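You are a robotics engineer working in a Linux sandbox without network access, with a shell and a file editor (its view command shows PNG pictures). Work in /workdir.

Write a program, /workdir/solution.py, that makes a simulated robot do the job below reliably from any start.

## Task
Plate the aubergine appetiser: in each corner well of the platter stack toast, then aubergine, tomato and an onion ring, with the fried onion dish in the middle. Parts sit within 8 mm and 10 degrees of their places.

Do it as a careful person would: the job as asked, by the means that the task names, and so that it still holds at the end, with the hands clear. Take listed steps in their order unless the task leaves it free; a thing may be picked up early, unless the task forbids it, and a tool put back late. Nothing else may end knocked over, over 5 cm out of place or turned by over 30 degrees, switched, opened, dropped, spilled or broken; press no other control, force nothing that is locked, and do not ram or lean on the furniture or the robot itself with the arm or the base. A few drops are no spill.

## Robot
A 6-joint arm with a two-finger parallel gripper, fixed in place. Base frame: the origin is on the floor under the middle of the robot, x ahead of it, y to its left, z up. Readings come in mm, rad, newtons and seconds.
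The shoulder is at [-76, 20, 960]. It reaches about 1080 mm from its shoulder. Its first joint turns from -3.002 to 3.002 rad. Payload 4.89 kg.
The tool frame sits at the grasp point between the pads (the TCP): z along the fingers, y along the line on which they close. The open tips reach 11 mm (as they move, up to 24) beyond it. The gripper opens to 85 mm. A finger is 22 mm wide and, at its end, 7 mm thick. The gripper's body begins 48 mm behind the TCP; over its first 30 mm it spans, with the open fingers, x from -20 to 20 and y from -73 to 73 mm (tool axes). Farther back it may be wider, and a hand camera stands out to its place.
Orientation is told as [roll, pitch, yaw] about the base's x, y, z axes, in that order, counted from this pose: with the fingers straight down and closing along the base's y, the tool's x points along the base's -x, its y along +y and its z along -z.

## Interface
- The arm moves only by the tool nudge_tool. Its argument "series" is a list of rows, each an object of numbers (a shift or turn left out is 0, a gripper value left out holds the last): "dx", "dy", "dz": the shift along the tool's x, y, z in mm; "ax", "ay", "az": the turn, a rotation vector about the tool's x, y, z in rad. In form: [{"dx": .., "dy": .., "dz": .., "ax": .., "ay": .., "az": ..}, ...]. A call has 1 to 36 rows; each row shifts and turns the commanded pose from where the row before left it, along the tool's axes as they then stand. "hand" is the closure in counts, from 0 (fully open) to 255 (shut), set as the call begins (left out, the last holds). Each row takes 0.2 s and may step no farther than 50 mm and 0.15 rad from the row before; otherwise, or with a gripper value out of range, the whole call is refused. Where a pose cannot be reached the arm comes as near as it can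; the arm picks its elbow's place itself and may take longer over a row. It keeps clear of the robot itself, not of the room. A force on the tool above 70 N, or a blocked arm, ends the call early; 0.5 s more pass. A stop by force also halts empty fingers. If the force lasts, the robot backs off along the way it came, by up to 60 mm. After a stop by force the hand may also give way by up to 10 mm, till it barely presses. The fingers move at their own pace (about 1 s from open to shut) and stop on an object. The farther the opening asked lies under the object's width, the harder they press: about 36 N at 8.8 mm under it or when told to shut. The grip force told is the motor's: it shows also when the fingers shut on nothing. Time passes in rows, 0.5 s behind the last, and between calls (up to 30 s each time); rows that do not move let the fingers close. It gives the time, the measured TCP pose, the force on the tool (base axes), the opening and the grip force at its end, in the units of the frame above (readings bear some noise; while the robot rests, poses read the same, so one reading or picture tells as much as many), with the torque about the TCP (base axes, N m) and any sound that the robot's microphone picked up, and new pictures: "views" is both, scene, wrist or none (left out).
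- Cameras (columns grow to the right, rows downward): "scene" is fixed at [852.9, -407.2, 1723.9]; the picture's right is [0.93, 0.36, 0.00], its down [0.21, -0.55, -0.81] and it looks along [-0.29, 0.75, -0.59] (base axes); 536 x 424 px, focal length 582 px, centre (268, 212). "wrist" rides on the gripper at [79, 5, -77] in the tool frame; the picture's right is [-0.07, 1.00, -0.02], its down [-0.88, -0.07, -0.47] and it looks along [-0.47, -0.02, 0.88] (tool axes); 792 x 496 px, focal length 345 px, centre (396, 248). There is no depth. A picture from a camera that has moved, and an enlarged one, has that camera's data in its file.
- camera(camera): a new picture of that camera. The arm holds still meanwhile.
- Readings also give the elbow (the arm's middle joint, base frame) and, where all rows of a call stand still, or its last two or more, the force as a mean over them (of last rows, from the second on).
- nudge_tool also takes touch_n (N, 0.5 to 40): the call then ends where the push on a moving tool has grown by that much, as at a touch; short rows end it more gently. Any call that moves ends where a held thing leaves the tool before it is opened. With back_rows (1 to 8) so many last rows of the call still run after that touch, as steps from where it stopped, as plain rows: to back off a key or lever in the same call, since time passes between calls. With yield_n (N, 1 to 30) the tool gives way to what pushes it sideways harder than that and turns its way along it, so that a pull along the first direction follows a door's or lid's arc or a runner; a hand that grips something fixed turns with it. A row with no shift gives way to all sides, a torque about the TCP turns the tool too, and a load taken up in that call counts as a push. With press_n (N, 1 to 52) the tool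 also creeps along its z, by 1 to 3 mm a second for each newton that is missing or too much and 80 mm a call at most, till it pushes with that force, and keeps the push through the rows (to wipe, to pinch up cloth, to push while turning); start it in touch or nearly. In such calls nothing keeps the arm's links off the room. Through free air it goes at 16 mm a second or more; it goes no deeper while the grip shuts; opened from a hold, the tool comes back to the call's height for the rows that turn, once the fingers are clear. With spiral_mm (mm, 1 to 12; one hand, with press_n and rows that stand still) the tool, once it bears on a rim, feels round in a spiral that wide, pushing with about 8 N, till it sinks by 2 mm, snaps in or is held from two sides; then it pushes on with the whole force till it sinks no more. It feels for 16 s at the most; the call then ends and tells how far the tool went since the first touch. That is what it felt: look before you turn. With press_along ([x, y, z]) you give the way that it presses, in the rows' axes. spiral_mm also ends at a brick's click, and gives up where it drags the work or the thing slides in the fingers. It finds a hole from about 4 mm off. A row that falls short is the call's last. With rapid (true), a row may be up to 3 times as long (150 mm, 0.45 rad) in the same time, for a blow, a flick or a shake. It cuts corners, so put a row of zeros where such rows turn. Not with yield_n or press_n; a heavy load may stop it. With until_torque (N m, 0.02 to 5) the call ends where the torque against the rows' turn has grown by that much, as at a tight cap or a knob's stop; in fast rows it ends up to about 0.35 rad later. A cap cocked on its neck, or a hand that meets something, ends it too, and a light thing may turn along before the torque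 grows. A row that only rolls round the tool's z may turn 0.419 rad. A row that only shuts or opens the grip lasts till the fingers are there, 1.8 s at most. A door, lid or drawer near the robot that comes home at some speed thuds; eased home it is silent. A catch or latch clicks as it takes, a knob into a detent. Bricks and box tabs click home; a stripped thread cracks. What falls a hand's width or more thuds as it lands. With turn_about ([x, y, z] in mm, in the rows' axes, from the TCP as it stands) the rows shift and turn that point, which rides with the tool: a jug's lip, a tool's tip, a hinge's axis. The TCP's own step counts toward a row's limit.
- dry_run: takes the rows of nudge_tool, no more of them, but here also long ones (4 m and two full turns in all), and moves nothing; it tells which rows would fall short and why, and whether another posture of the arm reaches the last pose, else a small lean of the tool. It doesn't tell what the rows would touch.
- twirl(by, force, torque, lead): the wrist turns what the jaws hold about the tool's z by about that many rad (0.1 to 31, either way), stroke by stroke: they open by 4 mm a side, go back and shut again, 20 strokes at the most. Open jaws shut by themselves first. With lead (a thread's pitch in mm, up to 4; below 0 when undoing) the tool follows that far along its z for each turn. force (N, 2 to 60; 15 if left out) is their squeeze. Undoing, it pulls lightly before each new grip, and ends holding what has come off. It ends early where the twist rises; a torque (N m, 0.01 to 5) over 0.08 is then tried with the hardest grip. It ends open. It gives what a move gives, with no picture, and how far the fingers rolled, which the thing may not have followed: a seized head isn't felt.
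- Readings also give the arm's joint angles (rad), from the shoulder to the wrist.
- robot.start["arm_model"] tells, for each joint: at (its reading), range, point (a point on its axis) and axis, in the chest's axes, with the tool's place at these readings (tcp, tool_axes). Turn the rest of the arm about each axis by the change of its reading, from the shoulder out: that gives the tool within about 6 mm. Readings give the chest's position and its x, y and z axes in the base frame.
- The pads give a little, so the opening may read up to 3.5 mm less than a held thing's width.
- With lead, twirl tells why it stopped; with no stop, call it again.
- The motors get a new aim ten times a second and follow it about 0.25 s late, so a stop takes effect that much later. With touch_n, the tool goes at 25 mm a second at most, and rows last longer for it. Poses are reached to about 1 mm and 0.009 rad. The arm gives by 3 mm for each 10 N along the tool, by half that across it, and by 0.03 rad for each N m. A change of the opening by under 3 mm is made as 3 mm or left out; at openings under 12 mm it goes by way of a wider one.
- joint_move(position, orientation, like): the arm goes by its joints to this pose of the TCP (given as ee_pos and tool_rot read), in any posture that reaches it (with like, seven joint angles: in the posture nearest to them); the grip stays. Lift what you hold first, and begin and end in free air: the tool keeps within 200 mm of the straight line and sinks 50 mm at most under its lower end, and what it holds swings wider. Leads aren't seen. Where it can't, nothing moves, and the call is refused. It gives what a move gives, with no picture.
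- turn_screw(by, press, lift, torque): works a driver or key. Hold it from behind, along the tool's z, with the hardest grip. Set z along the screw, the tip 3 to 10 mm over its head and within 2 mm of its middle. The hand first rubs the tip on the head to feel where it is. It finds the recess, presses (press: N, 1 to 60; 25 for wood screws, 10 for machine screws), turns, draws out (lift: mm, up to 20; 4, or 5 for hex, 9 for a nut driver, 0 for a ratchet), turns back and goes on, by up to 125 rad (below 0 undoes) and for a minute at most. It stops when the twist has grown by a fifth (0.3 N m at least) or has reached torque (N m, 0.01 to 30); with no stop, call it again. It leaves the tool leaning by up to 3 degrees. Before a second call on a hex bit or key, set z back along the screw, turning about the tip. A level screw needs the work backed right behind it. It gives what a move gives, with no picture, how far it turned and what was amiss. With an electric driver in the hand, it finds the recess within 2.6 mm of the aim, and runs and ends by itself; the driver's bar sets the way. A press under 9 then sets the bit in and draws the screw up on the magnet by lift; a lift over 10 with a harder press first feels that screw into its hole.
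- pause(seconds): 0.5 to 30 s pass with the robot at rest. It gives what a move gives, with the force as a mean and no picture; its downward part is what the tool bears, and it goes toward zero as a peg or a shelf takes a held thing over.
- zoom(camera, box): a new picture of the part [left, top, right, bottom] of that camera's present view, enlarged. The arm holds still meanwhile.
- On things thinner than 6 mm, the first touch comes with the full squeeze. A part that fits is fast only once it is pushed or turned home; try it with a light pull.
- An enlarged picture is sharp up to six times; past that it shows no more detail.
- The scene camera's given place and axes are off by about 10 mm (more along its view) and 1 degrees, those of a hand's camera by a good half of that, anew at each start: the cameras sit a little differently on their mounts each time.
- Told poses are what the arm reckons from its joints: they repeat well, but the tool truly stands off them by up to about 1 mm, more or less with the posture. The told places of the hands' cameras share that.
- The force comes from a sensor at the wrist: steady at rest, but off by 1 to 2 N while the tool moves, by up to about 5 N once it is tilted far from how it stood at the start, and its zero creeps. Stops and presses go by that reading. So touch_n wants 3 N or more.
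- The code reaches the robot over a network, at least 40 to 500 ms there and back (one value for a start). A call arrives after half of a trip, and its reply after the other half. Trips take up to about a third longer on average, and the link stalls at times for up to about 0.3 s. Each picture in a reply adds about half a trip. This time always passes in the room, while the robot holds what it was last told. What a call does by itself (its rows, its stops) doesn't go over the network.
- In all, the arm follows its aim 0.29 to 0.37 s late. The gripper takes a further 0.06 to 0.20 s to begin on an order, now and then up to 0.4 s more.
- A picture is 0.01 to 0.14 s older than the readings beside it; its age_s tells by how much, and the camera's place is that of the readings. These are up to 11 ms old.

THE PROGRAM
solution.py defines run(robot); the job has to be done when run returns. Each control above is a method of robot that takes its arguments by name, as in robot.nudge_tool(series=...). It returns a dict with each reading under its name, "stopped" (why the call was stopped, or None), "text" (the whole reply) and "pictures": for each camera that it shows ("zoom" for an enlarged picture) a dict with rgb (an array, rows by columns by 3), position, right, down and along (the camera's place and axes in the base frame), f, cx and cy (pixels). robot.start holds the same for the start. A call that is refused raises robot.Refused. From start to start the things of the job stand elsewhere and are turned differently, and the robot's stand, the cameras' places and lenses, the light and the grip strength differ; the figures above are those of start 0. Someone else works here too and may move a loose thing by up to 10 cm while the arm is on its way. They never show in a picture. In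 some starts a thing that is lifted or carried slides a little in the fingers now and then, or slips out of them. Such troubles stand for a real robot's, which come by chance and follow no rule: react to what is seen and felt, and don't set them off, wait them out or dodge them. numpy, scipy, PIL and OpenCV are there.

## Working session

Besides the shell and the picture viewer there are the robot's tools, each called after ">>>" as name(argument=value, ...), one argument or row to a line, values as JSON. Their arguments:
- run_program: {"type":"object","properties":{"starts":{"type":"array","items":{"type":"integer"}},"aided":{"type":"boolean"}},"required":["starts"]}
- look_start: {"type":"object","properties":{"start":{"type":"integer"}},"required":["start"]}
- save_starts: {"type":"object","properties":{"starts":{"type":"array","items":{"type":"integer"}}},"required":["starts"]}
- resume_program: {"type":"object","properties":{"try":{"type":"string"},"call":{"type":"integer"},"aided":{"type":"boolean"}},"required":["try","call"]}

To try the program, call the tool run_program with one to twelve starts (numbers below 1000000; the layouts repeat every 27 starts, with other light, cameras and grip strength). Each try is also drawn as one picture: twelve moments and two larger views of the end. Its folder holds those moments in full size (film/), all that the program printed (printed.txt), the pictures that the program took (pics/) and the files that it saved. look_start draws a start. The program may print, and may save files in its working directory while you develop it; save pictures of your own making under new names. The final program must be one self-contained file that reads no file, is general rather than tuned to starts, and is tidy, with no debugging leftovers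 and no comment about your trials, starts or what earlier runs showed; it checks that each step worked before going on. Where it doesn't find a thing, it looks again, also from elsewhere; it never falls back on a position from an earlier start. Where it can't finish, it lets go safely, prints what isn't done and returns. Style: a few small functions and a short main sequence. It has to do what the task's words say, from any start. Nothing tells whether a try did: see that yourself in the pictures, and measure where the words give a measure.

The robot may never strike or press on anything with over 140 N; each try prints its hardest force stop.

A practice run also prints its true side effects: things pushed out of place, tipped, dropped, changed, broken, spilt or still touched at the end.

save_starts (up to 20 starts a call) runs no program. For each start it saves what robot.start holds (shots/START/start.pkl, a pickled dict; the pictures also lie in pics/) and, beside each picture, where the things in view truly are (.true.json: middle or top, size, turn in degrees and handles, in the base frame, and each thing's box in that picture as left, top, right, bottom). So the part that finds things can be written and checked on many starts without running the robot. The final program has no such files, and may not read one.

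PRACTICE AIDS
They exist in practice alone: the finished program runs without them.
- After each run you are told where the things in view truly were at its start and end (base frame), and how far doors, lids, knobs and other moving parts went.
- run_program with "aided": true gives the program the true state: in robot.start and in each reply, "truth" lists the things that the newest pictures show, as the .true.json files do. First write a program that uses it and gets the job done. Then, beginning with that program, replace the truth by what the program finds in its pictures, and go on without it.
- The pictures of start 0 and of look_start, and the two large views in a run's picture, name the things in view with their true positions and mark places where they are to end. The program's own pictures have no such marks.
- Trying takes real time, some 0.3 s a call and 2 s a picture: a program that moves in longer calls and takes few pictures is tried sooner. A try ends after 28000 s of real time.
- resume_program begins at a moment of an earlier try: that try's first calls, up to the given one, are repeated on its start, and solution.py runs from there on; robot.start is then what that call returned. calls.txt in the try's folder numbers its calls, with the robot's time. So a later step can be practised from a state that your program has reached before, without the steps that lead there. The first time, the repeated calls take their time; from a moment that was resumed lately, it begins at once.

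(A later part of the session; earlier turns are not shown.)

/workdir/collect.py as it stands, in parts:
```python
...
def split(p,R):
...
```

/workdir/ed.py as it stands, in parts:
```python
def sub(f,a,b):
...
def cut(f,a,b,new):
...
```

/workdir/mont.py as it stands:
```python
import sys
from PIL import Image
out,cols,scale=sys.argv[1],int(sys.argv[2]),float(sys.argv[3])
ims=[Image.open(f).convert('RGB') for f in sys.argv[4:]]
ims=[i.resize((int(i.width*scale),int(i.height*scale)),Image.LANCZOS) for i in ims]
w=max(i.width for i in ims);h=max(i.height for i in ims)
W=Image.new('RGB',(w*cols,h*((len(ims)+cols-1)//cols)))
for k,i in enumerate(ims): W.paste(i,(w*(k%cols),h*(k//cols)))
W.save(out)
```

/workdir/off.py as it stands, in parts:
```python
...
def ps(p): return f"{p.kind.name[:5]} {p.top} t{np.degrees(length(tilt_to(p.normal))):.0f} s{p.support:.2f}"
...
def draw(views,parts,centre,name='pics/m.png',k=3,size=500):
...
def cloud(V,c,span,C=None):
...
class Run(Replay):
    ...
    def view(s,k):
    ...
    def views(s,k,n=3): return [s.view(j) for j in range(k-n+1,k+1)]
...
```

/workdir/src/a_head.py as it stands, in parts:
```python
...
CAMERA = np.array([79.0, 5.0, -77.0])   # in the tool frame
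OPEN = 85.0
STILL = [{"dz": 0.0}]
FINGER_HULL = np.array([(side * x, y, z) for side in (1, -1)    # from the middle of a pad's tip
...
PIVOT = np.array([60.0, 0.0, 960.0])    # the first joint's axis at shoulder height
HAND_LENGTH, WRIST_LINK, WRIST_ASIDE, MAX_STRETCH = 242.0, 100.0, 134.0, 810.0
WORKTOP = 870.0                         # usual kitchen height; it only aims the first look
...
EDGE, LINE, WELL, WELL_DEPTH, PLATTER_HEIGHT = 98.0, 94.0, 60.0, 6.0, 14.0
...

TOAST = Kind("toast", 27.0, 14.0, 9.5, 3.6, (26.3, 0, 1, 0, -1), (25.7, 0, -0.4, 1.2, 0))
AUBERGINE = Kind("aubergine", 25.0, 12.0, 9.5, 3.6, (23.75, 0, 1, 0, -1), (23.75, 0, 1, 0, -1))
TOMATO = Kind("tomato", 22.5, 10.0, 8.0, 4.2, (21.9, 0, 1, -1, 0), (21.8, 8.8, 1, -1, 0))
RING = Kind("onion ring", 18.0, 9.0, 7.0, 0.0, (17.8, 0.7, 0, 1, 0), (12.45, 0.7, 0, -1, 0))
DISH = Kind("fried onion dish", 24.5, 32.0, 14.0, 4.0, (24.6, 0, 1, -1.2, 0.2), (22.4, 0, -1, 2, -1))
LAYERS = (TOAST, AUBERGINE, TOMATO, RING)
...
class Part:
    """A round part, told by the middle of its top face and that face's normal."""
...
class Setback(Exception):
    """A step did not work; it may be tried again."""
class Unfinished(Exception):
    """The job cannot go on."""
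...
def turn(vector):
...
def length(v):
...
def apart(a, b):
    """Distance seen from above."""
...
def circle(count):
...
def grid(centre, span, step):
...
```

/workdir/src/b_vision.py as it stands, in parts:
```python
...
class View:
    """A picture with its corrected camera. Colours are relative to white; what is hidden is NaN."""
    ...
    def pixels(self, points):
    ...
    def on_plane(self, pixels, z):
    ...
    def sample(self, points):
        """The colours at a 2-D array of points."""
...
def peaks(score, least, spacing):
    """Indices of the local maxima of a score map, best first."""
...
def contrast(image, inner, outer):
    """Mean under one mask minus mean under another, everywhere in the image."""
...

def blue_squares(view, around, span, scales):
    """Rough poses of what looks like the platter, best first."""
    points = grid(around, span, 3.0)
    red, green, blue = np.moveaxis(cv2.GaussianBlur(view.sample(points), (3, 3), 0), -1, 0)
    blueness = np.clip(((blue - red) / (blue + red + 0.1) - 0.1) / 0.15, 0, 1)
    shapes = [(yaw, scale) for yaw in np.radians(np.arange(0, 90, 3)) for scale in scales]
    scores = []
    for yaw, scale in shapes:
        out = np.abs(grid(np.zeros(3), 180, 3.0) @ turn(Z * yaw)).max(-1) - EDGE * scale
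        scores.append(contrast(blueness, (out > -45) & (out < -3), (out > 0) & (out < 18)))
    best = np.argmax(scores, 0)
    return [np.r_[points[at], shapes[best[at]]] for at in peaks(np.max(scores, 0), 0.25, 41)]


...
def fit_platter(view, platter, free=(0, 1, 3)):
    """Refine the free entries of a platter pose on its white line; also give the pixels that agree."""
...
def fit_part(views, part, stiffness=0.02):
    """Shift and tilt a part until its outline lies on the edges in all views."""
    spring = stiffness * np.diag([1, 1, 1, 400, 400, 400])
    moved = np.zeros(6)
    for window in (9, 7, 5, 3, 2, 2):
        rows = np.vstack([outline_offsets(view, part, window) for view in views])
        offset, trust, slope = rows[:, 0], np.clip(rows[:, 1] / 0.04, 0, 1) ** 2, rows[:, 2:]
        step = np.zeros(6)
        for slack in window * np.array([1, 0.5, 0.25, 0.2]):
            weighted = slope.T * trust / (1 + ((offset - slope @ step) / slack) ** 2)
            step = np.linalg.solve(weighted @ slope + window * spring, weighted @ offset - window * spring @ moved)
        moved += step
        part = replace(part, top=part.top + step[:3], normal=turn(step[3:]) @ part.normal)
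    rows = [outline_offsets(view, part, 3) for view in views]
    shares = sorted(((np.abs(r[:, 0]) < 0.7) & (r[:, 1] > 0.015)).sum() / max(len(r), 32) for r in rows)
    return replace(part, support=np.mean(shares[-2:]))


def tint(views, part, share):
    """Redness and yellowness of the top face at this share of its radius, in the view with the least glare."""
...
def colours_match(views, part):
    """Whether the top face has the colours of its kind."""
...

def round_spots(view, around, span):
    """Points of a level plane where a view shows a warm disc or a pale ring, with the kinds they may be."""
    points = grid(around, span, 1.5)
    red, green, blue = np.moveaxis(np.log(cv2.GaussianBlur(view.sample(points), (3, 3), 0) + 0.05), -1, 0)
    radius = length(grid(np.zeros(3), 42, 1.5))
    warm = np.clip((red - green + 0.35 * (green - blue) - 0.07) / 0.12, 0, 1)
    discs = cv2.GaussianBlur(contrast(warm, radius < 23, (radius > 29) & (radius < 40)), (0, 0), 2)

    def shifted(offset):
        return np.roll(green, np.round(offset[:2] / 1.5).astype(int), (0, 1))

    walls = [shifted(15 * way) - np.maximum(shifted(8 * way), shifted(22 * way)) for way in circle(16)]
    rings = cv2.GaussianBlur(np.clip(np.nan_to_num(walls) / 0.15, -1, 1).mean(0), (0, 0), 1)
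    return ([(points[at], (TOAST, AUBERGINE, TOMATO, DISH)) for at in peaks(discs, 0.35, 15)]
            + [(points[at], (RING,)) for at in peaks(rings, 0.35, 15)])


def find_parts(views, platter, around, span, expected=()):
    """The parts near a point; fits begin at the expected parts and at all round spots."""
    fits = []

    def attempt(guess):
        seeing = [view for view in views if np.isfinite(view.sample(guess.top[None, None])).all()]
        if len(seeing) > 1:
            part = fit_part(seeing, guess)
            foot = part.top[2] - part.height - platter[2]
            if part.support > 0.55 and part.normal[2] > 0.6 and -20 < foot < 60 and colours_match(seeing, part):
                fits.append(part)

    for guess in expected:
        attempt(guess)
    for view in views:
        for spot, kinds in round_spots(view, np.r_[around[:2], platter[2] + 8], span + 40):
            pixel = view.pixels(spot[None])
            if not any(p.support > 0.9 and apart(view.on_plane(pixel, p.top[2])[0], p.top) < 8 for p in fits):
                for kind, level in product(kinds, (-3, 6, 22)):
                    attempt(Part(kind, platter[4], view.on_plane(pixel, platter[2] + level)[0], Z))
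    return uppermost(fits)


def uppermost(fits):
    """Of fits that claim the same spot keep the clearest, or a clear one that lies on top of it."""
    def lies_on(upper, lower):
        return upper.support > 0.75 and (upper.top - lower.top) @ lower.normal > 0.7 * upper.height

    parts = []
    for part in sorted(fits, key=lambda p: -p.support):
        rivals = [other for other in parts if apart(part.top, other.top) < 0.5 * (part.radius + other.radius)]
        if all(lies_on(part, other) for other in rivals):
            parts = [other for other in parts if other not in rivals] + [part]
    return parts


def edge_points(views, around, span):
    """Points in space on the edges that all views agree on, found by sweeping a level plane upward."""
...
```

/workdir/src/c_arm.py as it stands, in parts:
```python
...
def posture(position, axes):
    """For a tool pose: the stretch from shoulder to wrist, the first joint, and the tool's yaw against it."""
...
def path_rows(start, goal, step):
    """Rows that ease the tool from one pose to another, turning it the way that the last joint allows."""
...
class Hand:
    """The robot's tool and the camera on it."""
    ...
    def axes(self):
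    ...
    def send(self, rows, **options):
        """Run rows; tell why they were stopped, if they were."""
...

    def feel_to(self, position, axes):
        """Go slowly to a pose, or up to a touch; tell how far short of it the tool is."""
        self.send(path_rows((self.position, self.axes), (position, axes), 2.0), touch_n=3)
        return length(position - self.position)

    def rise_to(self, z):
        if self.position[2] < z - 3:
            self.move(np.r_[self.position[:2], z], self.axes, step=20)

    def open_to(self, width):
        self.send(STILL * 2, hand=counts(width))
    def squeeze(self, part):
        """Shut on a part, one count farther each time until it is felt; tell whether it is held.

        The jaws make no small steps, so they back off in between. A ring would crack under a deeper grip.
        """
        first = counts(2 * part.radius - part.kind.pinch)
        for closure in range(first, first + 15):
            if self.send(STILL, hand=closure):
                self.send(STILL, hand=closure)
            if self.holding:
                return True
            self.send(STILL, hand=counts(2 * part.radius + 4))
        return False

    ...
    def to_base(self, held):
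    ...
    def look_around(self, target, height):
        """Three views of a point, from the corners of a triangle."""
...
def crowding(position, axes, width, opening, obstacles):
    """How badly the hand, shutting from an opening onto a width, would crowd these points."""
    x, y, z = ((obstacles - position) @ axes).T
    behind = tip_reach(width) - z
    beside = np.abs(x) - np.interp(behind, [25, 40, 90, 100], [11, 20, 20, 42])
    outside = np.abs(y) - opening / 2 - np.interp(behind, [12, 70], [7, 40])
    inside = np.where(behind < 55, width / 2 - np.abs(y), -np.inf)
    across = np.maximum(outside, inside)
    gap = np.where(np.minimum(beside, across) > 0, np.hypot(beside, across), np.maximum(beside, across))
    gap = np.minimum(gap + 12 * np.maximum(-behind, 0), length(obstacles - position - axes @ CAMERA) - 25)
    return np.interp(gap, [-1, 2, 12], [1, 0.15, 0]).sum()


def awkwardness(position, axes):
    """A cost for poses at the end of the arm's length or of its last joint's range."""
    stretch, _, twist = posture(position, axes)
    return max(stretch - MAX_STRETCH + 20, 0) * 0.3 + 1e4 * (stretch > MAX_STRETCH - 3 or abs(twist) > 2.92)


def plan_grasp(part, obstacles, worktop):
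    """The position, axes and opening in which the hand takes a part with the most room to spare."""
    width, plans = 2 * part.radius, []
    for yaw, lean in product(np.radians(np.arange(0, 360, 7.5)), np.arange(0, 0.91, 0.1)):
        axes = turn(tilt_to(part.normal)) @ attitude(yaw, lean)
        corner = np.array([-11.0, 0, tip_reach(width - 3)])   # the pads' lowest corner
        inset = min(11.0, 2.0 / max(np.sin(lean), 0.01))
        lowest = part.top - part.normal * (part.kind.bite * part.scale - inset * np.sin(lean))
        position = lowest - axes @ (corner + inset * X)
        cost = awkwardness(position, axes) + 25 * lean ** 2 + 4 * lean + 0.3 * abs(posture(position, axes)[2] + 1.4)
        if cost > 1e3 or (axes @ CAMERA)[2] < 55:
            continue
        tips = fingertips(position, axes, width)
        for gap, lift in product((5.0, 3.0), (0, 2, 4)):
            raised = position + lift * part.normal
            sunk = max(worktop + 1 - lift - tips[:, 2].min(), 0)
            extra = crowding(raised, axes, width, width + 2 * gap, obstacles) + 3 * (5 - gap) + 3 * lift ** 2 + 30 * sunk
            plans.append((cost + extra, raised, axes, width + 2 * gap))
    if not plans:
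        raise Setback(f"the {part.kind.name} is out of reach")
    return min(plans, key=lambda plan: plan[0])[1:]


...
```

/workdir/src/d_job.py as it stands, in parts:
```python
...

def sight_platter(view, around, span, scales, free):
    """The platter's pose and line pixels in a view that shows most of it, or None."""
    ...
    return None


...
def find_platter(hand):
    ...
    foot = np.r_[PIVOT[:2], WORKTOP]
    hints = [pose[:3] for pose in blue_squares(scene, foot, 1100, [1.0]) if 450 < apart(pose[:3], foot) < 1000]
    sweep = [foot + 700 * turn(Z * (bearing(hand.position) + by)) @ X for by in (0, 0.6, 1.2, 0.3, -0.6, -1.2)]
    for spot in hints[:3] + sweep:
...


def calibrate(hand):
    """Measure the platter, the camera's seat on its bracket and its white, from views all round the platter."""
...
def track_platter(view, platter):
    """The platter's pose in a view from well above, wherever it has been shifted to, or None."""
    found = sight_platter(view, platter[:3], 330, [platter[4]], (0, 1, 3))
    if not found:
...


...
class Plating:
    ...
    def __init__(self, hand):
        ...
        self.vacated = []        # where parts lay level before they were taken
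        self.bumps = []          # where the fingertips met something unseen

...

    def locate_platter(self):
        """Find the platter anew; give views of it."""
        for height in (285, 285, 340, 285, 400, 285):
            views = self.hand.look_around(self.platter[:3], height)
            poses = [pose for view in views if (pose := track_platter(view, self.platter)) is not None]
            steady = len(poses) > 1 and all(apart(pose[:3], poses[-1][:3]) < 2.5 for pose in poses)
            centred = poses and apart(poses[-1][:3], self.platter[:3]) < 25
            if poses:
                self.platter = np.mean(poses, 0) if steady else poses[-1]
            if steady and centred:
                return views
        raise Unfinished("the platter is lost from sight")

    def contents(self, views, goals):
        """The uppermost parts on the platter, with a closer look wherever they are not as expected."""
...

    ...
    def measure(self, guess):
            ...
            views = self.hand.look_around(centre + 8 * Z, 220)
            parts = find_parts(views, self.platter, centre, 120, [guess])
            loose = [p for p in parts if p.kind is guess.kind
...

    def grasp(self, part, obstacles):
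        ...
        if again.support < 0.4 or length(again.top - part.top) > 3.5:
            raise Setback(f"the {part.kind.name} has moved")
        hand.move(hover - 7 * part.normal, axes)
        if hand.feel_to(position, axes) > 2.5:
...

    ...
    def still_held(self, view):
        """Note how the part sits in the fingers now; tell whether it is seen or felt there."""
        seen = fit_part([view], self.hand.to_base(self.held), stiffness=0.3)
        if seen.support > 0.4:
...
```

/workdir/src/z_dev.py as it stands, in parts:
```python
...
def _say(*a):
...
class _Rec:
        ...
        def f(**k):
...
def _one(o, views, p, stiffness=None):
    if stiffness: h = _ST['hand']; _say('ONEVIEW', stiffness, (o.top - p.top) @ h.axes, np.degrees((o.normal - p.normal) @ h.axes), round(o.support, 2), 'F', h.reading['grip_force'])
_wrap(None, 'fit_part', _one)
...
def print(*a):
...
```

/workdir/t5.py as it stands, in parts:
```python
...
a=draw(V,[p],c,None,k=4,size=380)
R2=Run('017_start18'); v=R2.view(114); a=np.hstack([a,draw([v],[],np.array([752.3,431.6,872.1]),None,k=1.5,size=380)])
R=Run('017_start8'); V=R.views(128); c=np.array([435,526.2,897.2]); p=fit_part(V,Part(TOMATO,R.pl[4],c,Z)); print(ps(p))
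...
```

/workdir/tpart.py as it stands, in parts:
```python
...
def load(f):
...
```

View /workdir/pics/m.png

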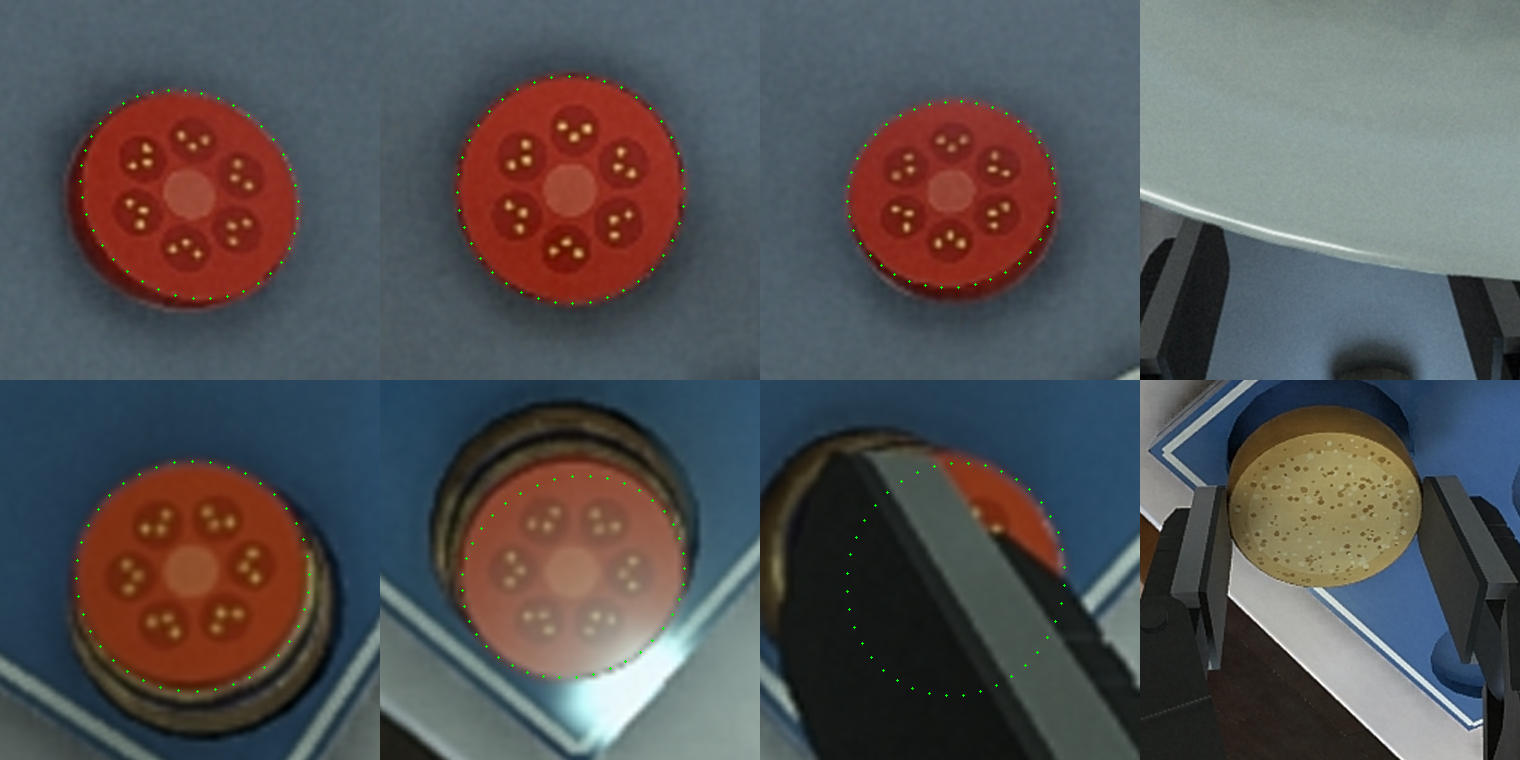

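```bash
cd /workdir && cat > t6.py <<'E'
exec(open('off.py').read())
R=Run('017_start18'); V=R.views(113); c=np.array([752.3,431.6,R.pl[2]])
C=edge_points(V,c,100); C2=edge_points(V,c,150)
v=R.view(114); print('eye',v.eye-c, 'tcp',R.hand.position-c)
e=R.hand.position+R.hand.axes@CAMERA-20*Z
for Q in (C,C2): d=length(Q-e); print(np.sort(d)[:5],Q[d.argmin()]-c, (Q[:,2]-c[2]>40).sum())
a=np.hstack([cv2.resize(x.picture['rgb'],(500,313)) for x in V])
b=np.hstack([cloud(V,c,100,C),cloud(V,c,150,C2),cv2.resize(v.picture['rgb'],(500,500))])
cv2.imwrite('pics/m.png',np.vstack([a,b])[...,::-1])
E
python3 t6.py
```

```text
eye [ 60.7  61.3 103. ] tcp [ 1.3 -0.6 37.8]
[39.7 42.  43.5 44.3 44.7] [40. 30. 71.] 84
[39.7 42.  43.5 44.3 44.7] [40. 30. 71.] 144
```

View /workdir/pics/m.png

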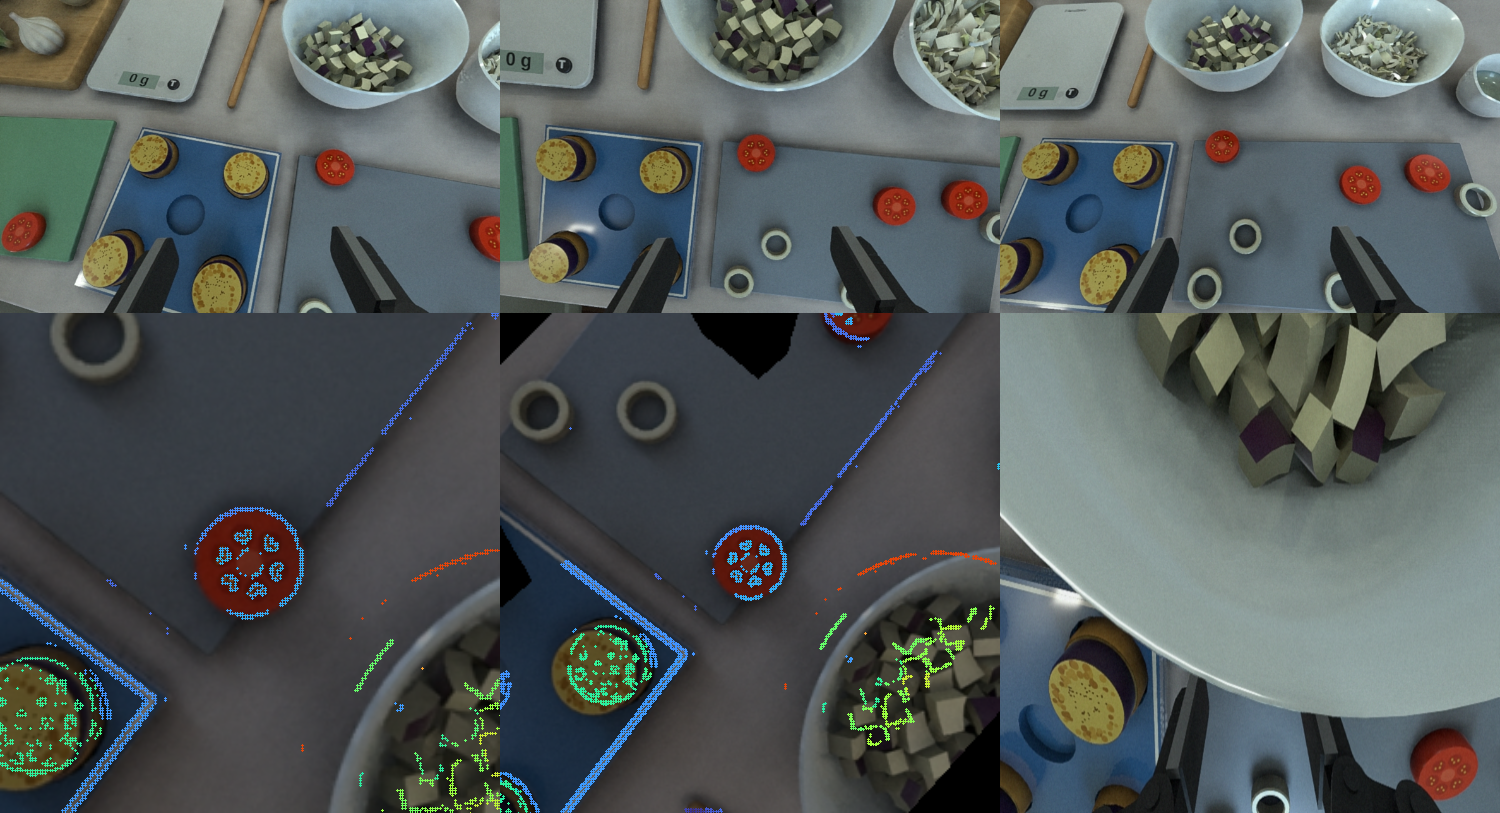

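```bash
cd /workdir && cat > t7.py <<'E'
exec(open('off.py').read())
import re
from multiprocessing import Pool
cv2.setNumThreads(1)
def concentric(light,inner,outer):
    down,right=np.gradient(light); slope=right+1j*down
    d=np.nan_to_num(slope**2/(abs(slope)**2+0.02**2))
    x,y,_=np.moveaxis(grid(np.zeros(3),30,1.5),-1,0); r=np.hypot(x,y); band=(r>inner)&(r<outer)
    k=band*np.exp(2j*np.arctan2(y,x))/band.sum()
    return cv2.filter2D(d.real,-1,k.real)+cv2.filter2D(d.imag,-1,k.imag)
def maps(v,around,span,s):
    points=grid(around,span,1.5)
    raw=np.log(v.sample(points)+0.05)[...,1]
    green=np.log(cv2.GaussianBlur(v.sample(points),(3,3),0)+0.05)[...,1]
    sh=lambda im,o:np.roll(im,np.round(o[:2]/1.5).astype(int),(0,1))
    W=[sh(green,15*w)-np.maximum(sh(green,8*w),sh(green,22*w)) for w in circle(16)]
    old=cv2.GaussianBlur(np.clip(np.nan_to_num(W)/0.15,-1,1).mean(0),(0,0),1)
    dark=cv2.erode(green,np.ones((3,3)))
    W=[sh(green,14.7*s*w)-np.maximum(sh(dark,9.5*s*w),sh(dark,20*s*w)) for w in circle(16)]
    new=cv2.GaussianBlur(np.clip(np.nan_to_num(W)/0.15-0.3,-1,1).mean(0),(0,0),.6)
    return points,[old,new,concentric(green,9*s,20*s)]
def one(d):
    R=Run(d[5:]); ev=open(d+'/events.txt').read()
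    m=re.search(r'\|p(\d+)\] SURVEY.*',ev); K=int(m[1])
    rings=[np.array(x.split(),float) for x in re.findall(r'onion \[(.*?)\]',m[0])]
    rings+={'017_start8':[np.array([572,328,865.])],'017_start9':[np.array([645.8,241,870.])]}.get(d[5:],[])
    S=np.full((len(rings),8,3),-1.);F=np.zeros((3,3),int)
    for j,v in enumerate(R.views(K,8)):
        P,M=maps(v,R.pl[:3]+8*Z,640,R.pl[4])
        for i,r in enumerate(rings):
            near=apart(P,v.on_plane(v.pixels(r[None]),R.pl[2]+8)[0])<4
            if near.any(): S[i,j]=[m[near].max() for m in M]
        F+=[[len(peaks(m,t,15)) for t in (.25,.35,.45)] for m in M]
    second=np.sort(S,1)[:,-2]
    return f"{d[5:]} n={len(rings)} 2nd-best min {np.round(second.min(0)*100)} peaks {F.tolist()}"
with Pool(2) as p:
    for l in p.imap(one,sorted(glob.glob('runs/01[67]*'))): print(l,flush=True)
E
time python3 t7.py
```

```text
016_start1 n=4 2nd-best min [81. 94. 85.] peaks [[26, 20, 20], [135, 73, 33], [237, 75, 29]]
016_start3 n=4 2nd-best min [21. 54. 63.] peaks [[13, 11, 9], [70, 32, 14], [189, 62, 24]]
016_start4 n=4 2nd-best min [71. 97. 84.] peaks [[18, 17, 16], [104, 54, 29], [255, 75, 36]]
016_start5 n=4 2nd-best min [62. 80. 82.] peaks [[23, 13, 11], [140, 55, 26], [315, 86, 27]]
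016_start6 n=4 2nd-best min [52. 67. 74.] peaks [[21, 18, 16], [65, 34, 19], [284, 77, 28]]
016_start7 n=4 2nd-best min [71. 75. 76.] peaks [[27, 18, 16], [164, 82, 29], [264, 81, 34]]
017_start10 n=3 2nd-best min [85. 99. 87.] peaks [[14, 11, 11], [66, 28, 17], [228, 65, 25]]
017_start11 n=4 2nd-best min [46. 85. 77.] peaks [[20, 14, 14], [69, 35, 22], [194, 62, 27]]
017_start12 n=4 2nd-best min [85. 98. 89.] peaks [[20, 16, 16], [67, 40, 26], [208, 73, 33]]
017_start13 n=4 2nd-best min [ 92. 100.  90.] peaks [[24, 19, 18], [58, 29, 19], [175, 70, 29]]
017_start14 n=4 2nd-best min [91. 99. 89.] peaks [[27, 16, 16], [138, 73, 33], [260, 84, 30]]
017_start15 n=4 2nd-best min [69. 92. 81.] peaks [[19, 16, 15], [79, 32, 25], [260, 71, 31]]
017_start16 n=4 2nd-best min [67. 87. 79.] peaks [[24, 14, 14], [119, 59, 26], [227, 68, 25]]
017_start17 n=4 2nd-best min [76. 98. 86.] peaks [[23, 19, 18], [164, 79, 40], [232, 79, 35]]
017_start18 n=4 2nd-best min [91. 98. 87.] peaks [[34, 19, 16], [139, 74, 35], [261, 71, 28]]
017_start19 n=4 2nd-best min [74. 84. 78.] peaks [[24, 17, 15], [110, 55, 25], [222, 78, 29]]
017_start8 n=4 2nd-best min [26. 75. 71.] peaks [[20, 10, 8], [150, 61, 24], [240, 73, 28]]
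017_start9 n=3 2nd-best min [ 0. 37. 69.] peaks [[18, 13, 11], [124, 57, 30], [264, 83, 29]]/workdir/t7.py:20: RuntimeWarning: overflow encountered in divide
  new=cv2.GaussianBlur(np.clip(np.nan_to_num(W)/0.15-0.3,-1,1).mean(0),(0,0),.6)
/workdir/t7.py:7: RuntimeWarning: invalid value encountered in divide
  d=np.nan_to_num(slope**2/(abs(slope)**2+0.02**2))
/workdir/t7.py:7: RuntimeWarning: invalid value encountered in divide
  d=np.nan_to_num(slope**2/(abs(slope)**2+0.02**2))
/workdir/t7.py:20: RuntimeWarning: overflow encountered in divide
  new=cv2.GaussianBlur(np.clip(np.nan_to_num(W)/0.15-0.3,-1,1).mean(0),(0,0),.6)

real	1m3.106s
user	1m55.061s
sys	0m8.128s
```

```bash
cd /workdir && python3 - <<'E'
s=open('t7.py').read()
a=s.index('def maps'); b=s.index('def one')
s=s[:a]+'''def maps(v,around,span,s):
    points=grid(around,span,1.5)
    red,green,blue=np.moveaxis(np.log(cv2.GaussianBlur(v.sample(points),(3,3),0)+0.05),-1,0)
    radius = length(grid(np.zeros(3), 42, 1.5))
    warm = np.clip((red - green + 0.35 * (green - blue) - 0.07) / 0.12, 0, 1)
    discs = cv2.GaussianBlur(contrast(warm, radius < 23, (radius > 29) & (radius < 40)), (0, 0), 2)
    return points,[discs,concentric(red,20*s,28*s),concentric(red-blue,20*s,28*s)]
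'''+s[b:]
s=s.replace("r'onion \\[(.*?)\\]'","r'(?:toast|auber|tomat|fried) \\[(.*?)\\]'").replace("    rings+={","    #rings+={").replace('slope=right+1j*down','slope=np.nan_to_num(right+1j*down)')
open('t8.py','w').write(s)
E
time python3 t8.py
```

```text
016_start1 n=13 2nd-best min [86. 57. 63.] peaks [[180, 132, 101], [195, 124, 99], [106, 77, 58]]
016_start3 n=13 2nd-best min [81. 57. 58.] peaks [[192, 144, 109], [169, 115, 84], [97, 78, 59]]
016_start4 n=13 2nd-best min [76. 62. 68.] peaks [[217, 152, 112], [250, 138, 104], [116, 80, 62]]
016_start5 n=13 2nd-best min [82. 48. 64.] peaks [[198, 150, 113], [262, 134, 107], [131, 90, 66]]
016_start6 n=13 2nd-best min [85. 44. 64.] peaks [[218, 167, 122], [253, 139, 110], [122, 81, 63]]
016_start7 n=13 2nd-best min [90. 53. 61.] peaks [[204, 160, 118], [254, 141, 104], [137, 103, 68]]
017_start10 n=13 2nd-best min [81. 44. 56.] peaks [[152, 120, 87], [209, 107, 88], [106, 84, 59]]
017_start11 n=13 2nd-best min [88. 56. 63.] peaks [[173, 129, 96], [187, 119, 89], [100, 68, 56]]
017_start12 n=13 2nd-best min [60. 44. 55.] peaks [[182, 127, 91], [182, 120, 99], [109, 78, 54]]
017_start13 n=13 2nd-best min [75. 47. 57.] peaks [[154, 127, 94], [180, 113, 82], [97, 68, 49]]
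017_start14 n=13 2nd-best min [88. 55. 66.] peaks [[249, 174, 133], [230, 141, 116], [134, 98, 73]]
017_start15 n=13 2nd-best min [85. 53. 66.] peaks [[228, 165, 121], [249, 131, 102], [134, 88, 70]]
017_start16 n=13 2nd-best min [73. 59. 66.] peaks [[209, 146, 118], [221, 124, 91], [116, 83, 59]]
017_start17 n=13 2nd-best min [87. 54. 66.] peaks [[197, 142, 111], [244, 137, 100], [124, 85, 66]]
017_start18 n=13 2nd-best min [76. 47. 51.] peaks [[200, 149, 105], [213, 132, 105], [129, 89, 63]]
017_start19 n=13 2nd-best min [54. 49. 63.] peaks [[186, 135, 96], [233, 133, 93], [112, 82, 64]]
017_start8 n=13 2nd-best min [84. 42. 67.] peaks [[182, 120, 83], [208, 109, 89], [101, 74, 56]]
017_start9 n=13 2nd-best min [75. 55. 63.] peaks [[236, 162, 117], [249, 137, 109], [125, 92, 66]]
real	0m48.811s
user	1m33.637s
sys	0m1.093s
```

```bash
cd /workdir && cp -r src src_017 && cat ed.py && python3 - <<'E'
exec(open('ed.py').read())
# ring detector
cut(B,'def round_spots','def find_parts','''def concentric(image, inner, outer):
    """How well the edges between two radii (in cells) run in circles round each cell of an image."""
    down, right = np.nan_to_num(np.gradient(image))
    edges = (right + 1j * down) ** 2 / (right ** 2 + down ** 2 + 0.02 ** 2)
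    offsets = grid(np.zeros(3), np.ceil(outer), 1.0) @ [1, 1j, 0]
    band = (np.abs(offsets) > inner) & (np.abs(offsets) < outer)
    kernel = np.exp(2j * np.angle(offsets)) * band / band.sum()
    return cv2.filter2D(edges.real, -1, kernel.real) + cv2.filter2D(edges.imag, -1, kernel.imag)


def round_spots(view, around, span, scale):
    """Points of a level plane where a view shows a warm disc or a ring, with the kinds they may be."""
    points = grid(around, span, 1.5)
    red, green, blue = np.moveaxis(np.log(cv2.GaussianBlur(view.sample(points), (3, 3), 0) + 0.05), -1, 0)
    radius = length(grid(np.zeros(3), 42, 1.5))
    warm = np.clip((red - green + 0.35 * (green - blue) - 0.07) / 0.12, 0, 1)
    discs = cv2.GaussianBlur(contrast(warm, radius < 23, (radius > 29) & (radius < 40)), (0, 0), 2)
    rings = concentric(green, 6 * scale, 13.3 * scale)
    return ([(points[at], (TOAST, AUBERGINE, TOMATO, DISH)) for at in peaks(discs, 0.35, 15)]
            + [(points[at], (RING,)) for at in peaks(rings, 0.45, 15)])


''')
sub(B,"platter[2] + 8], span + 40):","platter[2] + 8], span + 40, platter[4]):")
sub(B,"""    for guess in expected:
        attempt(guess)
""","""    for guess in expected:
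        attempt(guess)
""")
sub(B,"key=lambda p: -p.support):","key=lambda p: -p.support - 0.5 * p.normal[2]):")
sub(B,"keep the clearest, or","keep the clearest and most level, or")
sub(D,"centre, 120, [guess])","centre, 120, [guess, replace(guess, normal=Z)])")
E
cat > t9.py <<'E'
exec(open('off.py').read())
import re
from multiprocessing import Pool
cv2.setNumThreads(1)
def bs(view, around, span, scales, mode):
    points = grid(around, span, 3.0)
    red, green, blue = np.moveaxis(cv2.GaussianBlur(view.sample(points), (3, 3), 0), -1, 0)
    blueness = np.clip(((blue - red) / (blue + red + 0.1) - 0.1) / 0.15, 0, 1)
    shapes = [(yaw, scale) for yaw in np.radians(np.arange(0, 90, 3)) for scale in scales]
    scores = []
    for yaw, scale in shapes:
        out = np.abs(grid(np.zeros(3), 180, 3.0) @ turn(Z * yaw)).max(-1) - EDGE * scale
        a,b,c,d=[(-45,-3,0,18),(-16,-5,-4,8),(-22,-5,-3,10)][mode]
        scores.append(contrast(blueness, (out > a) & (out < b), (out > c) & (out < d)))
    best = np.argmax(scores, 0)
    return [np.r_[points[at], shapes[best[at]]] for at in peaks(np.max(scores, 0), 0.2, 9)]
def one(d):
    R=Run(d[5:]); ev=open(d+'/events.txt').read()
    I=re.findall(r'\|p(\d+)\] INSPECT \[(.*?)\]',ev); close={int(x) for x in re.findall(r'\|p(\d+)\] CLOSE',ev)}
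    pl=R.pl.copy(); 
    ks=[(k,xy) for K,xy in I[2::3] if int(K) not in close for k in range(int(K)-2,int(K)+1)]
    ks+=[(int(K)+1,I[-1][1]) for K in re.findall(r'\|p(\d+)\] CONFIRM False None',ev)]
    if 'lost' in ev: ks+=[(k,I[-1][1]) for k in range(max(R.call)-17,max(R.call)+1)]
    T=np.zeros((3,4),int); W=[]; G=[]
    for k,xy in ks:
        v=R.view(k); pl[:2]=np.array(xy.split(),float)
        for m in range(3):
            fits=[fit_platter(v,r) for r in bs(v,pl[:3],250,[pl[4]],m)[:4]]
            if not fits: T[m,3]+=1; continue
            T[m,0]+=apart(fits[0][0][:3],pl[:3])<2 and len(fits[0][1])>70
            p,px=max(fits,key=lambda f:len(f[1])); ok=apart(p[:3],pl[:3])<2
            T[m,1 if ok and len(px)>70 else 2 if len(px)>70 else 3]+=1
            if m==1:
                W+=[len(q) for p,q in fits if apart(p[:3],pl[:3])>2]; G+=[len(px)]*int(ok)
    return f"{d[5:]} n={len(ks)} first/ok/wrong/none {T.tolist()} wrongmax {max(W,default=0)} goodmin {sorted(G)[:2]}"
with Pool(2) as p:
    for l in p.imap(one,sorted(glob.glob('runs/01[67]*'))): print(l,flush=True)
E
time python3 t9.py
```

```text
def sub(f,a,b):
    s=open(f).read(); assert s.count(a)==1,(f,a,s.count(a)); open(f,'w').write(s.replace(a,b))
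def cut(f,a,b,new):
    s=open(f).read(); i=s.index(a); j=s.index(b,i+1); open(f,'w').write(s[:i]+new+s[j:])
A,B,C,D,V=['src/'+f for f in ('a_head.py','b_vision.py','c_arm.py','d_job.py','z_dev.py')]
016_start1 n=20 first/ok/wrong/none [[15, 17, 0, 3], [20, 20, 0, 0], [17, 20, 0, 0]] wrongmax 81 goodmin [136, 137]
016_start3 n=19 first/ok/wrong/none [[14, 19, 0, 0], [19, 19, 0, 0], [19, 19, 0, 0]] wrongmax 81 goodmin [135, 135]
016_start4 n=18 first/ok/wrong/none [[14, 18, 0, 0], [18, 18, 0, 0], [18, 18, 0, 0]] wrongmax 84 goodmin [137, 143]
016_start5 n=21 first/ok/wrong/none [[16, 17, 0, 4], [21, 21, 0, 0], [18, 21, 0, 0]] wrongmax 81 goodmin [137, 138]
016_start6 n=23 first/ok/wrong/none [[17, 19, 0, 4], [19, 23, 0, 0], [19, 23, 0, 0]] wrongmax 84 goodmin [129, 131]
016_start7 n=18 first/ok/wrong/none [[12, 13, 0, 5], [12, 18, 0, 0], [12, 18, 0, 0]] wrongmax 83 goodmin [128, 130]
017_start10 n=32 first/ok/wrong/none [[24, 25, 5, 2], [30, 32, 0, 0], [24, 32, 0, 0]] wrongmax 86 goodmin [111, 132]
017_start11 n=21 first/ok/wrong/none [[15, 16, 0, 5], [15, 21, 0, 0], [15, 21, 0, 0]] wrongmax 81 goodmin [122, 123]
017_start12 n=27 first/ok/wrong/none [[20, 22, 4, 1], [23, 27, 0, 0], [21, 27, 0, 0]] wrongmax 86 goodmin [110, 110]
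017_start13 n=20 first/ok/wrong/none [[14, 20, 0, 0], [16, 20, 0, 0], [15, 20, 0, 0]] wrongmax 79 goodmin [113, 118]
017_start14 n=12 first/ok/wrong/none [[9, 11, 0, 1], [10, 12, 0, 0], [10, 12, 0, 0]] wrongmax 84 goodmin [117, 117]
017_start15 n=19 first/ok/wrong/none [[19, 19, 0, 0], [19, 19, 0, 0], [19, 19, 0, 0]] wrongmax 85 goodmin [128, 129]
017_start16 n=20 first/ok/wrong/none [[16, 20, 0, 0], [20, 20, 0, 0], [20, 20, 0, 0]] wrongmax 82 goodmin [140, 140]
017_start17 n=18 first/ok/wrong/none [[13, 13, 2, 3], [13, 18, 0, 0], [13, 18, 0, 0]] wrongmax 81 goodmin [113, 114]
017_start18 n=28 first/ok/wrong/none [[21, 28, 0, 0], [23, 28, 0, 0], [21, 28, 0, 0]] wrongmax 81 goodmin [111, 112]
017_start19 n=23 first/ok/wrong/none [[17, 23, 0, 0], [20, 23, 0, 0], [19, 23, 0, 0]] wrongmax 81 goodmin [131, 133]
017_start8 n=17 first/ok/wrong/none [[13, 16, 0, 1], [17, 17, 0, 0], [14, 17, 0, 0]] wrongmax 81 goodmin [132, 132]
017_start9 n=16 first/ok/wrong/none [[12, 12, 0, 4], [12, 16, 0, 0], [11, 16, 0, 0]] wrongmax 82 goodmin [108, 110]
real	1m23.064s
user	2m42.872s
sys	0m0.588s
```

```bash
cd /workdir && python3 - <<'E'
exec(open('ed.py').read())
sub(B,'''def blue_squares(view, around, span, scales):
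    """Rough poses of what looks like the platter, best first."""''','''def blue_squares(view, around, span, scales, spacing=9):
    """Rough poses of what looks like the platter, best first."""''')
sub(B,"(out > -45) & (out < -3), (out > 0) & (out < 18)","(out > -16) & (out < -5), (out > -4) & (out < 8)")
sub(B,"peaks(np.max(scores, 0), 0.25, 41)","peaks(np.max(scores, 0), 0.2, spacing)")
cut(D,'def sight_platter','def aim','''def sight_platter(view, around, span, scales, free, expected=()):
    """The platter's pose and line pixels in a view that shows most of it, or None."""
    fits = [fit_platter(view, rough, free) for rough in [*expected, *blue_squares(view, around, span, scales)[:8]]]
    return max((fit for fit in fits if len(fit[1]) > 90), key=lambda fit: len(fit[1]), default=None)


''')
sub(D,"""    hints = [pose[:3] for pose in blue_squares(scene, foot, 1100, [1.0]) if 450 < apart(pose[:3], foot) < 1000]
""","""    hints = [pose[:3] for pose in blue_squares(scene, foot, 1100, [1.0], 61) if 450 < apart(pose[:3], foot) < 1000]
""")
sub(D,"330, [platter[4]], (0, 1, 3))","330, [platter[4]], (0, 1, 3), [platter])")
cut(D,'    def locate_platter','    def contents','''    def locate_platter(self):
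        """Find the platter anew, in at least two views that agree; give the views."""
        for height in (285, 285, 340, 285, 400, 285):
            views = self.hand.look_around(self.platter[:3], height)
            poses = [pose for view in views if (pose := track_platter(view, self.platter)) is not None]
            groups = [[other for other in poses if apart(other[:3], pose[:3]) < 2.5] for pose in reversed(poses)]
            if groups:
                agreed, before = max(groups, key=len), self.platter
                self.platter = np.mean(agreed, 0)
                if len(agreed) > 1 and apart(self.platter[:3], before[:3]) < 25:
                    return views
        raise Unfinished("the platter is lost from sight")

''')
# feel_to, squeeze
cut(C,'    def feel_to','    def rise_to','''    def feel_to(self, position, axes):
        """Go slowly to a pose, or up to a touch that is felt twice; tell how far short of it the tool is."""
        for _ in range(2):
            stopped = self.send(path_rows((self.position, self.axes), (position, axes), 2.0), touch_n=3)
            short = length(position - self.position)
            if not stopped or short < 1.5:
                break
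        return short

''')
sub(C,"""            if self.send(STILL, hand=closure):
                self.send(STILL, hand=closure)
            if self.holding:
""","""            self.send(STILL, hand=closure)
            self.send(STILL)
            if self.holding:
""")
sub(A,'14.0, 9.5, 3.6,','14.0, 9.5, 3.0,'); sub(A,'12.0, 9.5, 3.6,','12.0, 9.5, 3.0,')
sub(B,"spring = stiffness * np.diag([1, 1, 1, 400, 400, 400])","spring = np.diag(np.multiply(stiffness, [1, 1, 1, 400, 400, 400]))")
sub(D,'''        """Note how the part sits in the fingers now; tell whether it is seen or felt there."""
        seen = fit_part([view], self.hand.to_base(self.held), stiffness=0.3)''','''        """Note how far the part has slid down or tipped in the fingers; tell whether it is seen or felt there."""
        seen = fit_part([view], self.hand.to_base(self.held), stiffness=(5, 5, 0.3, 0.3, 0.3, 0.3))''')
sub(V,"_say('ONEVIEW', stiffness,","_say('ONEVIEW', np.min(stiffness),")
# camera box
sub(C,"""    gap = np.minimum(gap + 12 * np.maximum(-behind, 0), length(obstacles - position - axes @ CAMERA) - 25)
    return np.interp(gap, [-1, 2, 12], [1, 0.15, 0]).sum()
""","""    fingers = np.interp(gap + 12 * np.maximum(-behind, 0), [-1, 2, 12], [1, 0.15, 0])
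    camera = np.interp(length(local - np.clip(local, *CAMERA_BOX)), [0, 15], [1, 0])
    return np.sum(fingers + camera)
""")
sub(C,"""    x, y, z = ((obstacles - position) @ axes).T
""","""    local = (obstacles - position) @ axes
    x, y, z = local.T
""")
sub(A,"OPEN = 85.0\n","CAMERA_BOX = (20, -45, -150), (105, 55, -55)   # room for the camera and its bracket\nOPEN = 85.0\n")
cut(C,'def awkwardness','def plan_grasp','''def awkwardness(position, axes):
    """A cost for poses at the limits of the arm, or with the camera low among the things at the back."""
    stretch, swing, twist = posture(position, axes)
    outward, _, up = axes @ CAMERA @ turn(Z * swing)
    impossible = stretch > MAX_STRETCH - 3 or abs(twist) > 2.92
    return 0.3 * max(stretch - MAX_STRETCH + 20, 0) + max(outward, 0) * max(105 - up, 0) / 600 + 1e4 * impossible


''')
sub(D,"""            raise Setback(f"the {part.kind.name} has moved")
""","""            self.bumps.append(np.tile(position + axes @ CAMERA, (2, 1)))
            raise Setback(f"the {part.kind.name} has moved or is hidden")
""")
sub(D,"# where the fingertips met something unseen","# where a finger or the camera's view met something unforeseen")
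E
cat > t10.py <<'E'
exec(open('off.py').read())
import re,collections
from multiprocessing import Pool
cv2.setNumThreads(1)
def one(d):
    R=Run(d[5:]); ev=open(d+'/events.txt').read(); old=R.pl
    N=[]; sp=sight_platter
    def spy(*a,**k):
        o=sp(*a,**k); N.append(len(o[1]) if o else 0); return o
    globals()['sight_platter']=spy
    try: R.i=0; h=Hand(R); pl=calibrate(h); c=f'{(pl-old)[:3]} {N}'
    except Exception as e: c=f'{e} {N}'
    globals()['sight_platter']=sp
    K=int(re.search(r'\|p(\d+)\] SURVEY.*',ev)[1]); t=time.process_time()
    P=find_parts(R.views(K,8),R.pl,R.pl[:3],600)
    return f"{d[5:]} {c} {[sum(p.kind is k for p in P) for k in LAYERS+(DISH,)]} {time.process_time()-t:.0f}s {[ps(p) for p in P if p.support<.8]}"
with Pool(2) as p:
    for l in p.imap(one,sorted(sum((glob.glob(f'runs/{x}*') for x in sys.argv[1:]),[]))): print(l,flush=True)
E
time python3 t10.py 009 016 017
cat > t11.py <<'E'
exec(open('off.py').read())
o=[]
for i in range(27):
    s=pickle.load(open(f'shots/{i}/start.pkl','rb')); T=json.load(open(glob.glob(f'shots/{i}/pics/*scene*.true.json')[0]))
    T=T if isinstance(T,list) else T.get('things',T)
    c=[t for t in T if 'platter' in t['name']][0]; c=np.array(c.get('middle',c.get('top')))
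    foot=np.r_[PIVOT[:2],WORKTOP]; H=[p[:3] for p in blue_squares(View(s['pictures']['scene']),foot,1100,[1.0],61) if 450<apart(p[:3],foot)<1000]
    o.append([int(apart(h,c)) for h in H[:3]])
print(o)
E
python3 t11.py
```

```text
009_start0 [0. 0. 0.] [200, 189, 192, 188, 170, 187, 167, 186] [4, 4, 4, 4, 1] 11s []
009_start1 [ 0.  0. -0.] [196, 159, 200, 110, 200, 181, 188, 187] [4, 4, 4, 4, 1] 11s []
009_start23 [0. 0. 0.] [200, 160, 195, 153, 200, 189, 170, 186] [4, 4, 4, 4, 1] 10s []
009_start6 [ 0.  0. -0.] [200, 159, 191, 180, 166, 179, 174, 182] [4, 4, 4, 4, 1] 17s []
016_start1 [-0. -0.  0.] [194, 159, 200, 107, 200, 179, 190, 187] [4, 4, 4, 4, 1] 13s []
016_start3 [-0. -0.  0.] [200, 158, 148, 92, 165, 170, 149, 176] [4, 4, 4, 4, 1] 15s []
016_start4 [-0. -0.  0.] [200, 166, 189, 176, 189, 193, 183, 188] [4, 4, 4, 4, 1] 17s []
016_start5 [ 0. -0. -0.] [200, 190, 183, 120, 184, 179, 185, 186] [4, 4, 4, 4, 1] 15s []
016_start6 [ 0.  0. -0.] [200, 162, 189, 182, 167, 179, 177, 183] [4, 4, 4, 4, 1] 18s []
016_start7 [0. 0. 0.] [200, 194, 200, 126, 200, 191, 200, 187] [4, 5, 4, 4, 0] 19s []
017_start10 [-0.  0.  0.] [200, 176, 200, 182, 200, 191, 190, 184] [4, 4, 4, 4, 1] 13s []
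017_start11 [0. 0. 0.] [200, 157, 195, 178, 197, 184, 177, 187] [4, 4, 4, 4, 1] 12s []
017_start12 [ 0. -0.  0.] [200, 178, 171, 189, 153, 189, 176, 169] [4, 5, 4, 4, 0] 14s ['auber [776.4  56.6 896.2] t5 s0.70']
017_start13 [ 0.   0.  -0.1] [200, 139, 182, 0, 163, 135, 138, 163] [4, 4, 5, 4, 1] 12s ['tomat [843.4 432.6 908.7] t12 s0.55']
017_start14 [-0.  0.  0.] [200, 190, 200, 147, 200, 185, 195, 196] [4, 4, 4, 4, 1] 21s []
017_start15 [ 0. -0. -0.] [195, 190, 200, 110, 200, 200, 200, 200] [4, 4, 4, 4, 1] 21s []
017_start16 [ 0.  0. -0.] [200, 192, 177, 170, 200, 187, 189, 193] [4, 4, 4, 4, 1] 14s []
017_start17 [-0.  0. -0.] [200, 194, 183, 177, 180, 193, 188, 188] [4, 4, 4, 4, 1] 15s []
017_start18 [-0.  0. -0.] [200, 193, 200, 170, 200, 189, 200, 185] [4, 4, 4, 4, 1] 17s []
017_start19 [-0.  0. -0.] [200, 171, 194, 158, 170, 179, 175, 186] [4, 4, 4, 4, 1] 15s []
017_start8 [-0. -0. -0.] [200, 192, 191, 180, 198, 191, 195, 198] [4, 4, 4, 4, 1] 12s []
017_start9 [-0. -0.  0.] [200, 182, 200, 157, 200, 188, 189, 192] [4, 4, 4, 4, 1] 16s []
real	3m45.372s
user	7m7.128s
sys	0m6.420s
Traceback (most recent call last):
  File "/workdir/t11.py", line 8, in <module>
    o.append([int(apart(h,c)) for h in H[:3]])
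                  ~~~~~^^^^^
  File "<string>", line 97, in apart
TypeError: unsupported operand type(s) for -: 'float' and 'NoneType'
```

```bash
cd /workdir && head -c 600 shots/0/pics/*scene*.true.json; echo; cat > t12.py <<'E'
exec(open('off.py').read())
rows=[]
for n,c in (('016_start7',[858.9,83.3,891.5]),('017_start12',[776.4,56.6,896.2])):
    R=Run(n); c=np.array(c); V=[v for v in R.views(20,8) if np.isfinite(v.sample(c[None,None])).all()]
    P=[]
    for k in (DISH,AUBERGINE):
        p=fit_part(V,Part(k,R.pl[4],c,Z)); P.append(p); print(n,len(V),ps(p),[np.round(tint(V,p,s),2).tolist() for s in (.7,.92,.96)],colours_match(V,p))
    rows.append(draw((V*2)[:3],P[:1],c,None,k=6,size=400))
cv2.imwrite('pics/m.png',np.vstack(rows)[...,::-1])
E
python3 t12.py
```

```text
{"time_s": 0.0, "things": [{"name": "square platter", "centre": [400.0, 583.0, 869.0], "size": [191.0, 191.0, 14.0], "yaw": -42.0, "tilt": 0, "foot_top_z": [862.0, 876.0], "box": [185, 198, 293, 269]}, {"name": "toast round", "centre": [215.0, 688.0, 877.0], "size": [53.0, 53.0, 14.0], "yaw": -151.0, "tilt": 0, "foot_top_z": [870.0, 884.0], "box": [177, 183, 198, 198]}, {"name": "toast round", "centre": [188.0, 809.0, 877.0], "size": [53.0, 53.0, 14.0], "yaw": 107.0, "tilt": 0, "foot_top_z": [870.0, 884.0], "box": [189, 159, 208, 173]}, {"name": "toast round", "centre": [238.0, 764.0, 877.0], 
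016_start7 4 fried [858.7  83.1 891.9] t2 s0.83 [[0.23999999463558197, 0.8399999737739563], [0.3100000023841858, 0.4699999988079071], [0.3199999928474426, 0.3799999952316284]] False
016_start7 4 auber [858.2  83.6 892.1] t4 s0.82 [[0.2199999988079071, 0.8500000238418579], [0.3400000035762787, 0.4399999976158142], [0.25999999046325684, 0.1599999964237213]] True
017_start12 3 fried [776.5  56.1 895.9] t2 s0.99 [[0.25999999046325684, 0.7300000190734863], [0.44999998807907104, 0.5299999713897705], [0.4699999988079071, 0.49000000953674316]] False
017_start12 3 auber [776.1  56.9 897.1] t5 s0.69 [[0.30000001192092896, 0.9100000262260437], [0.4399999976158142, 0.4699999988079071], [0.38999998569488525, 0.30000001192092896]] True
```

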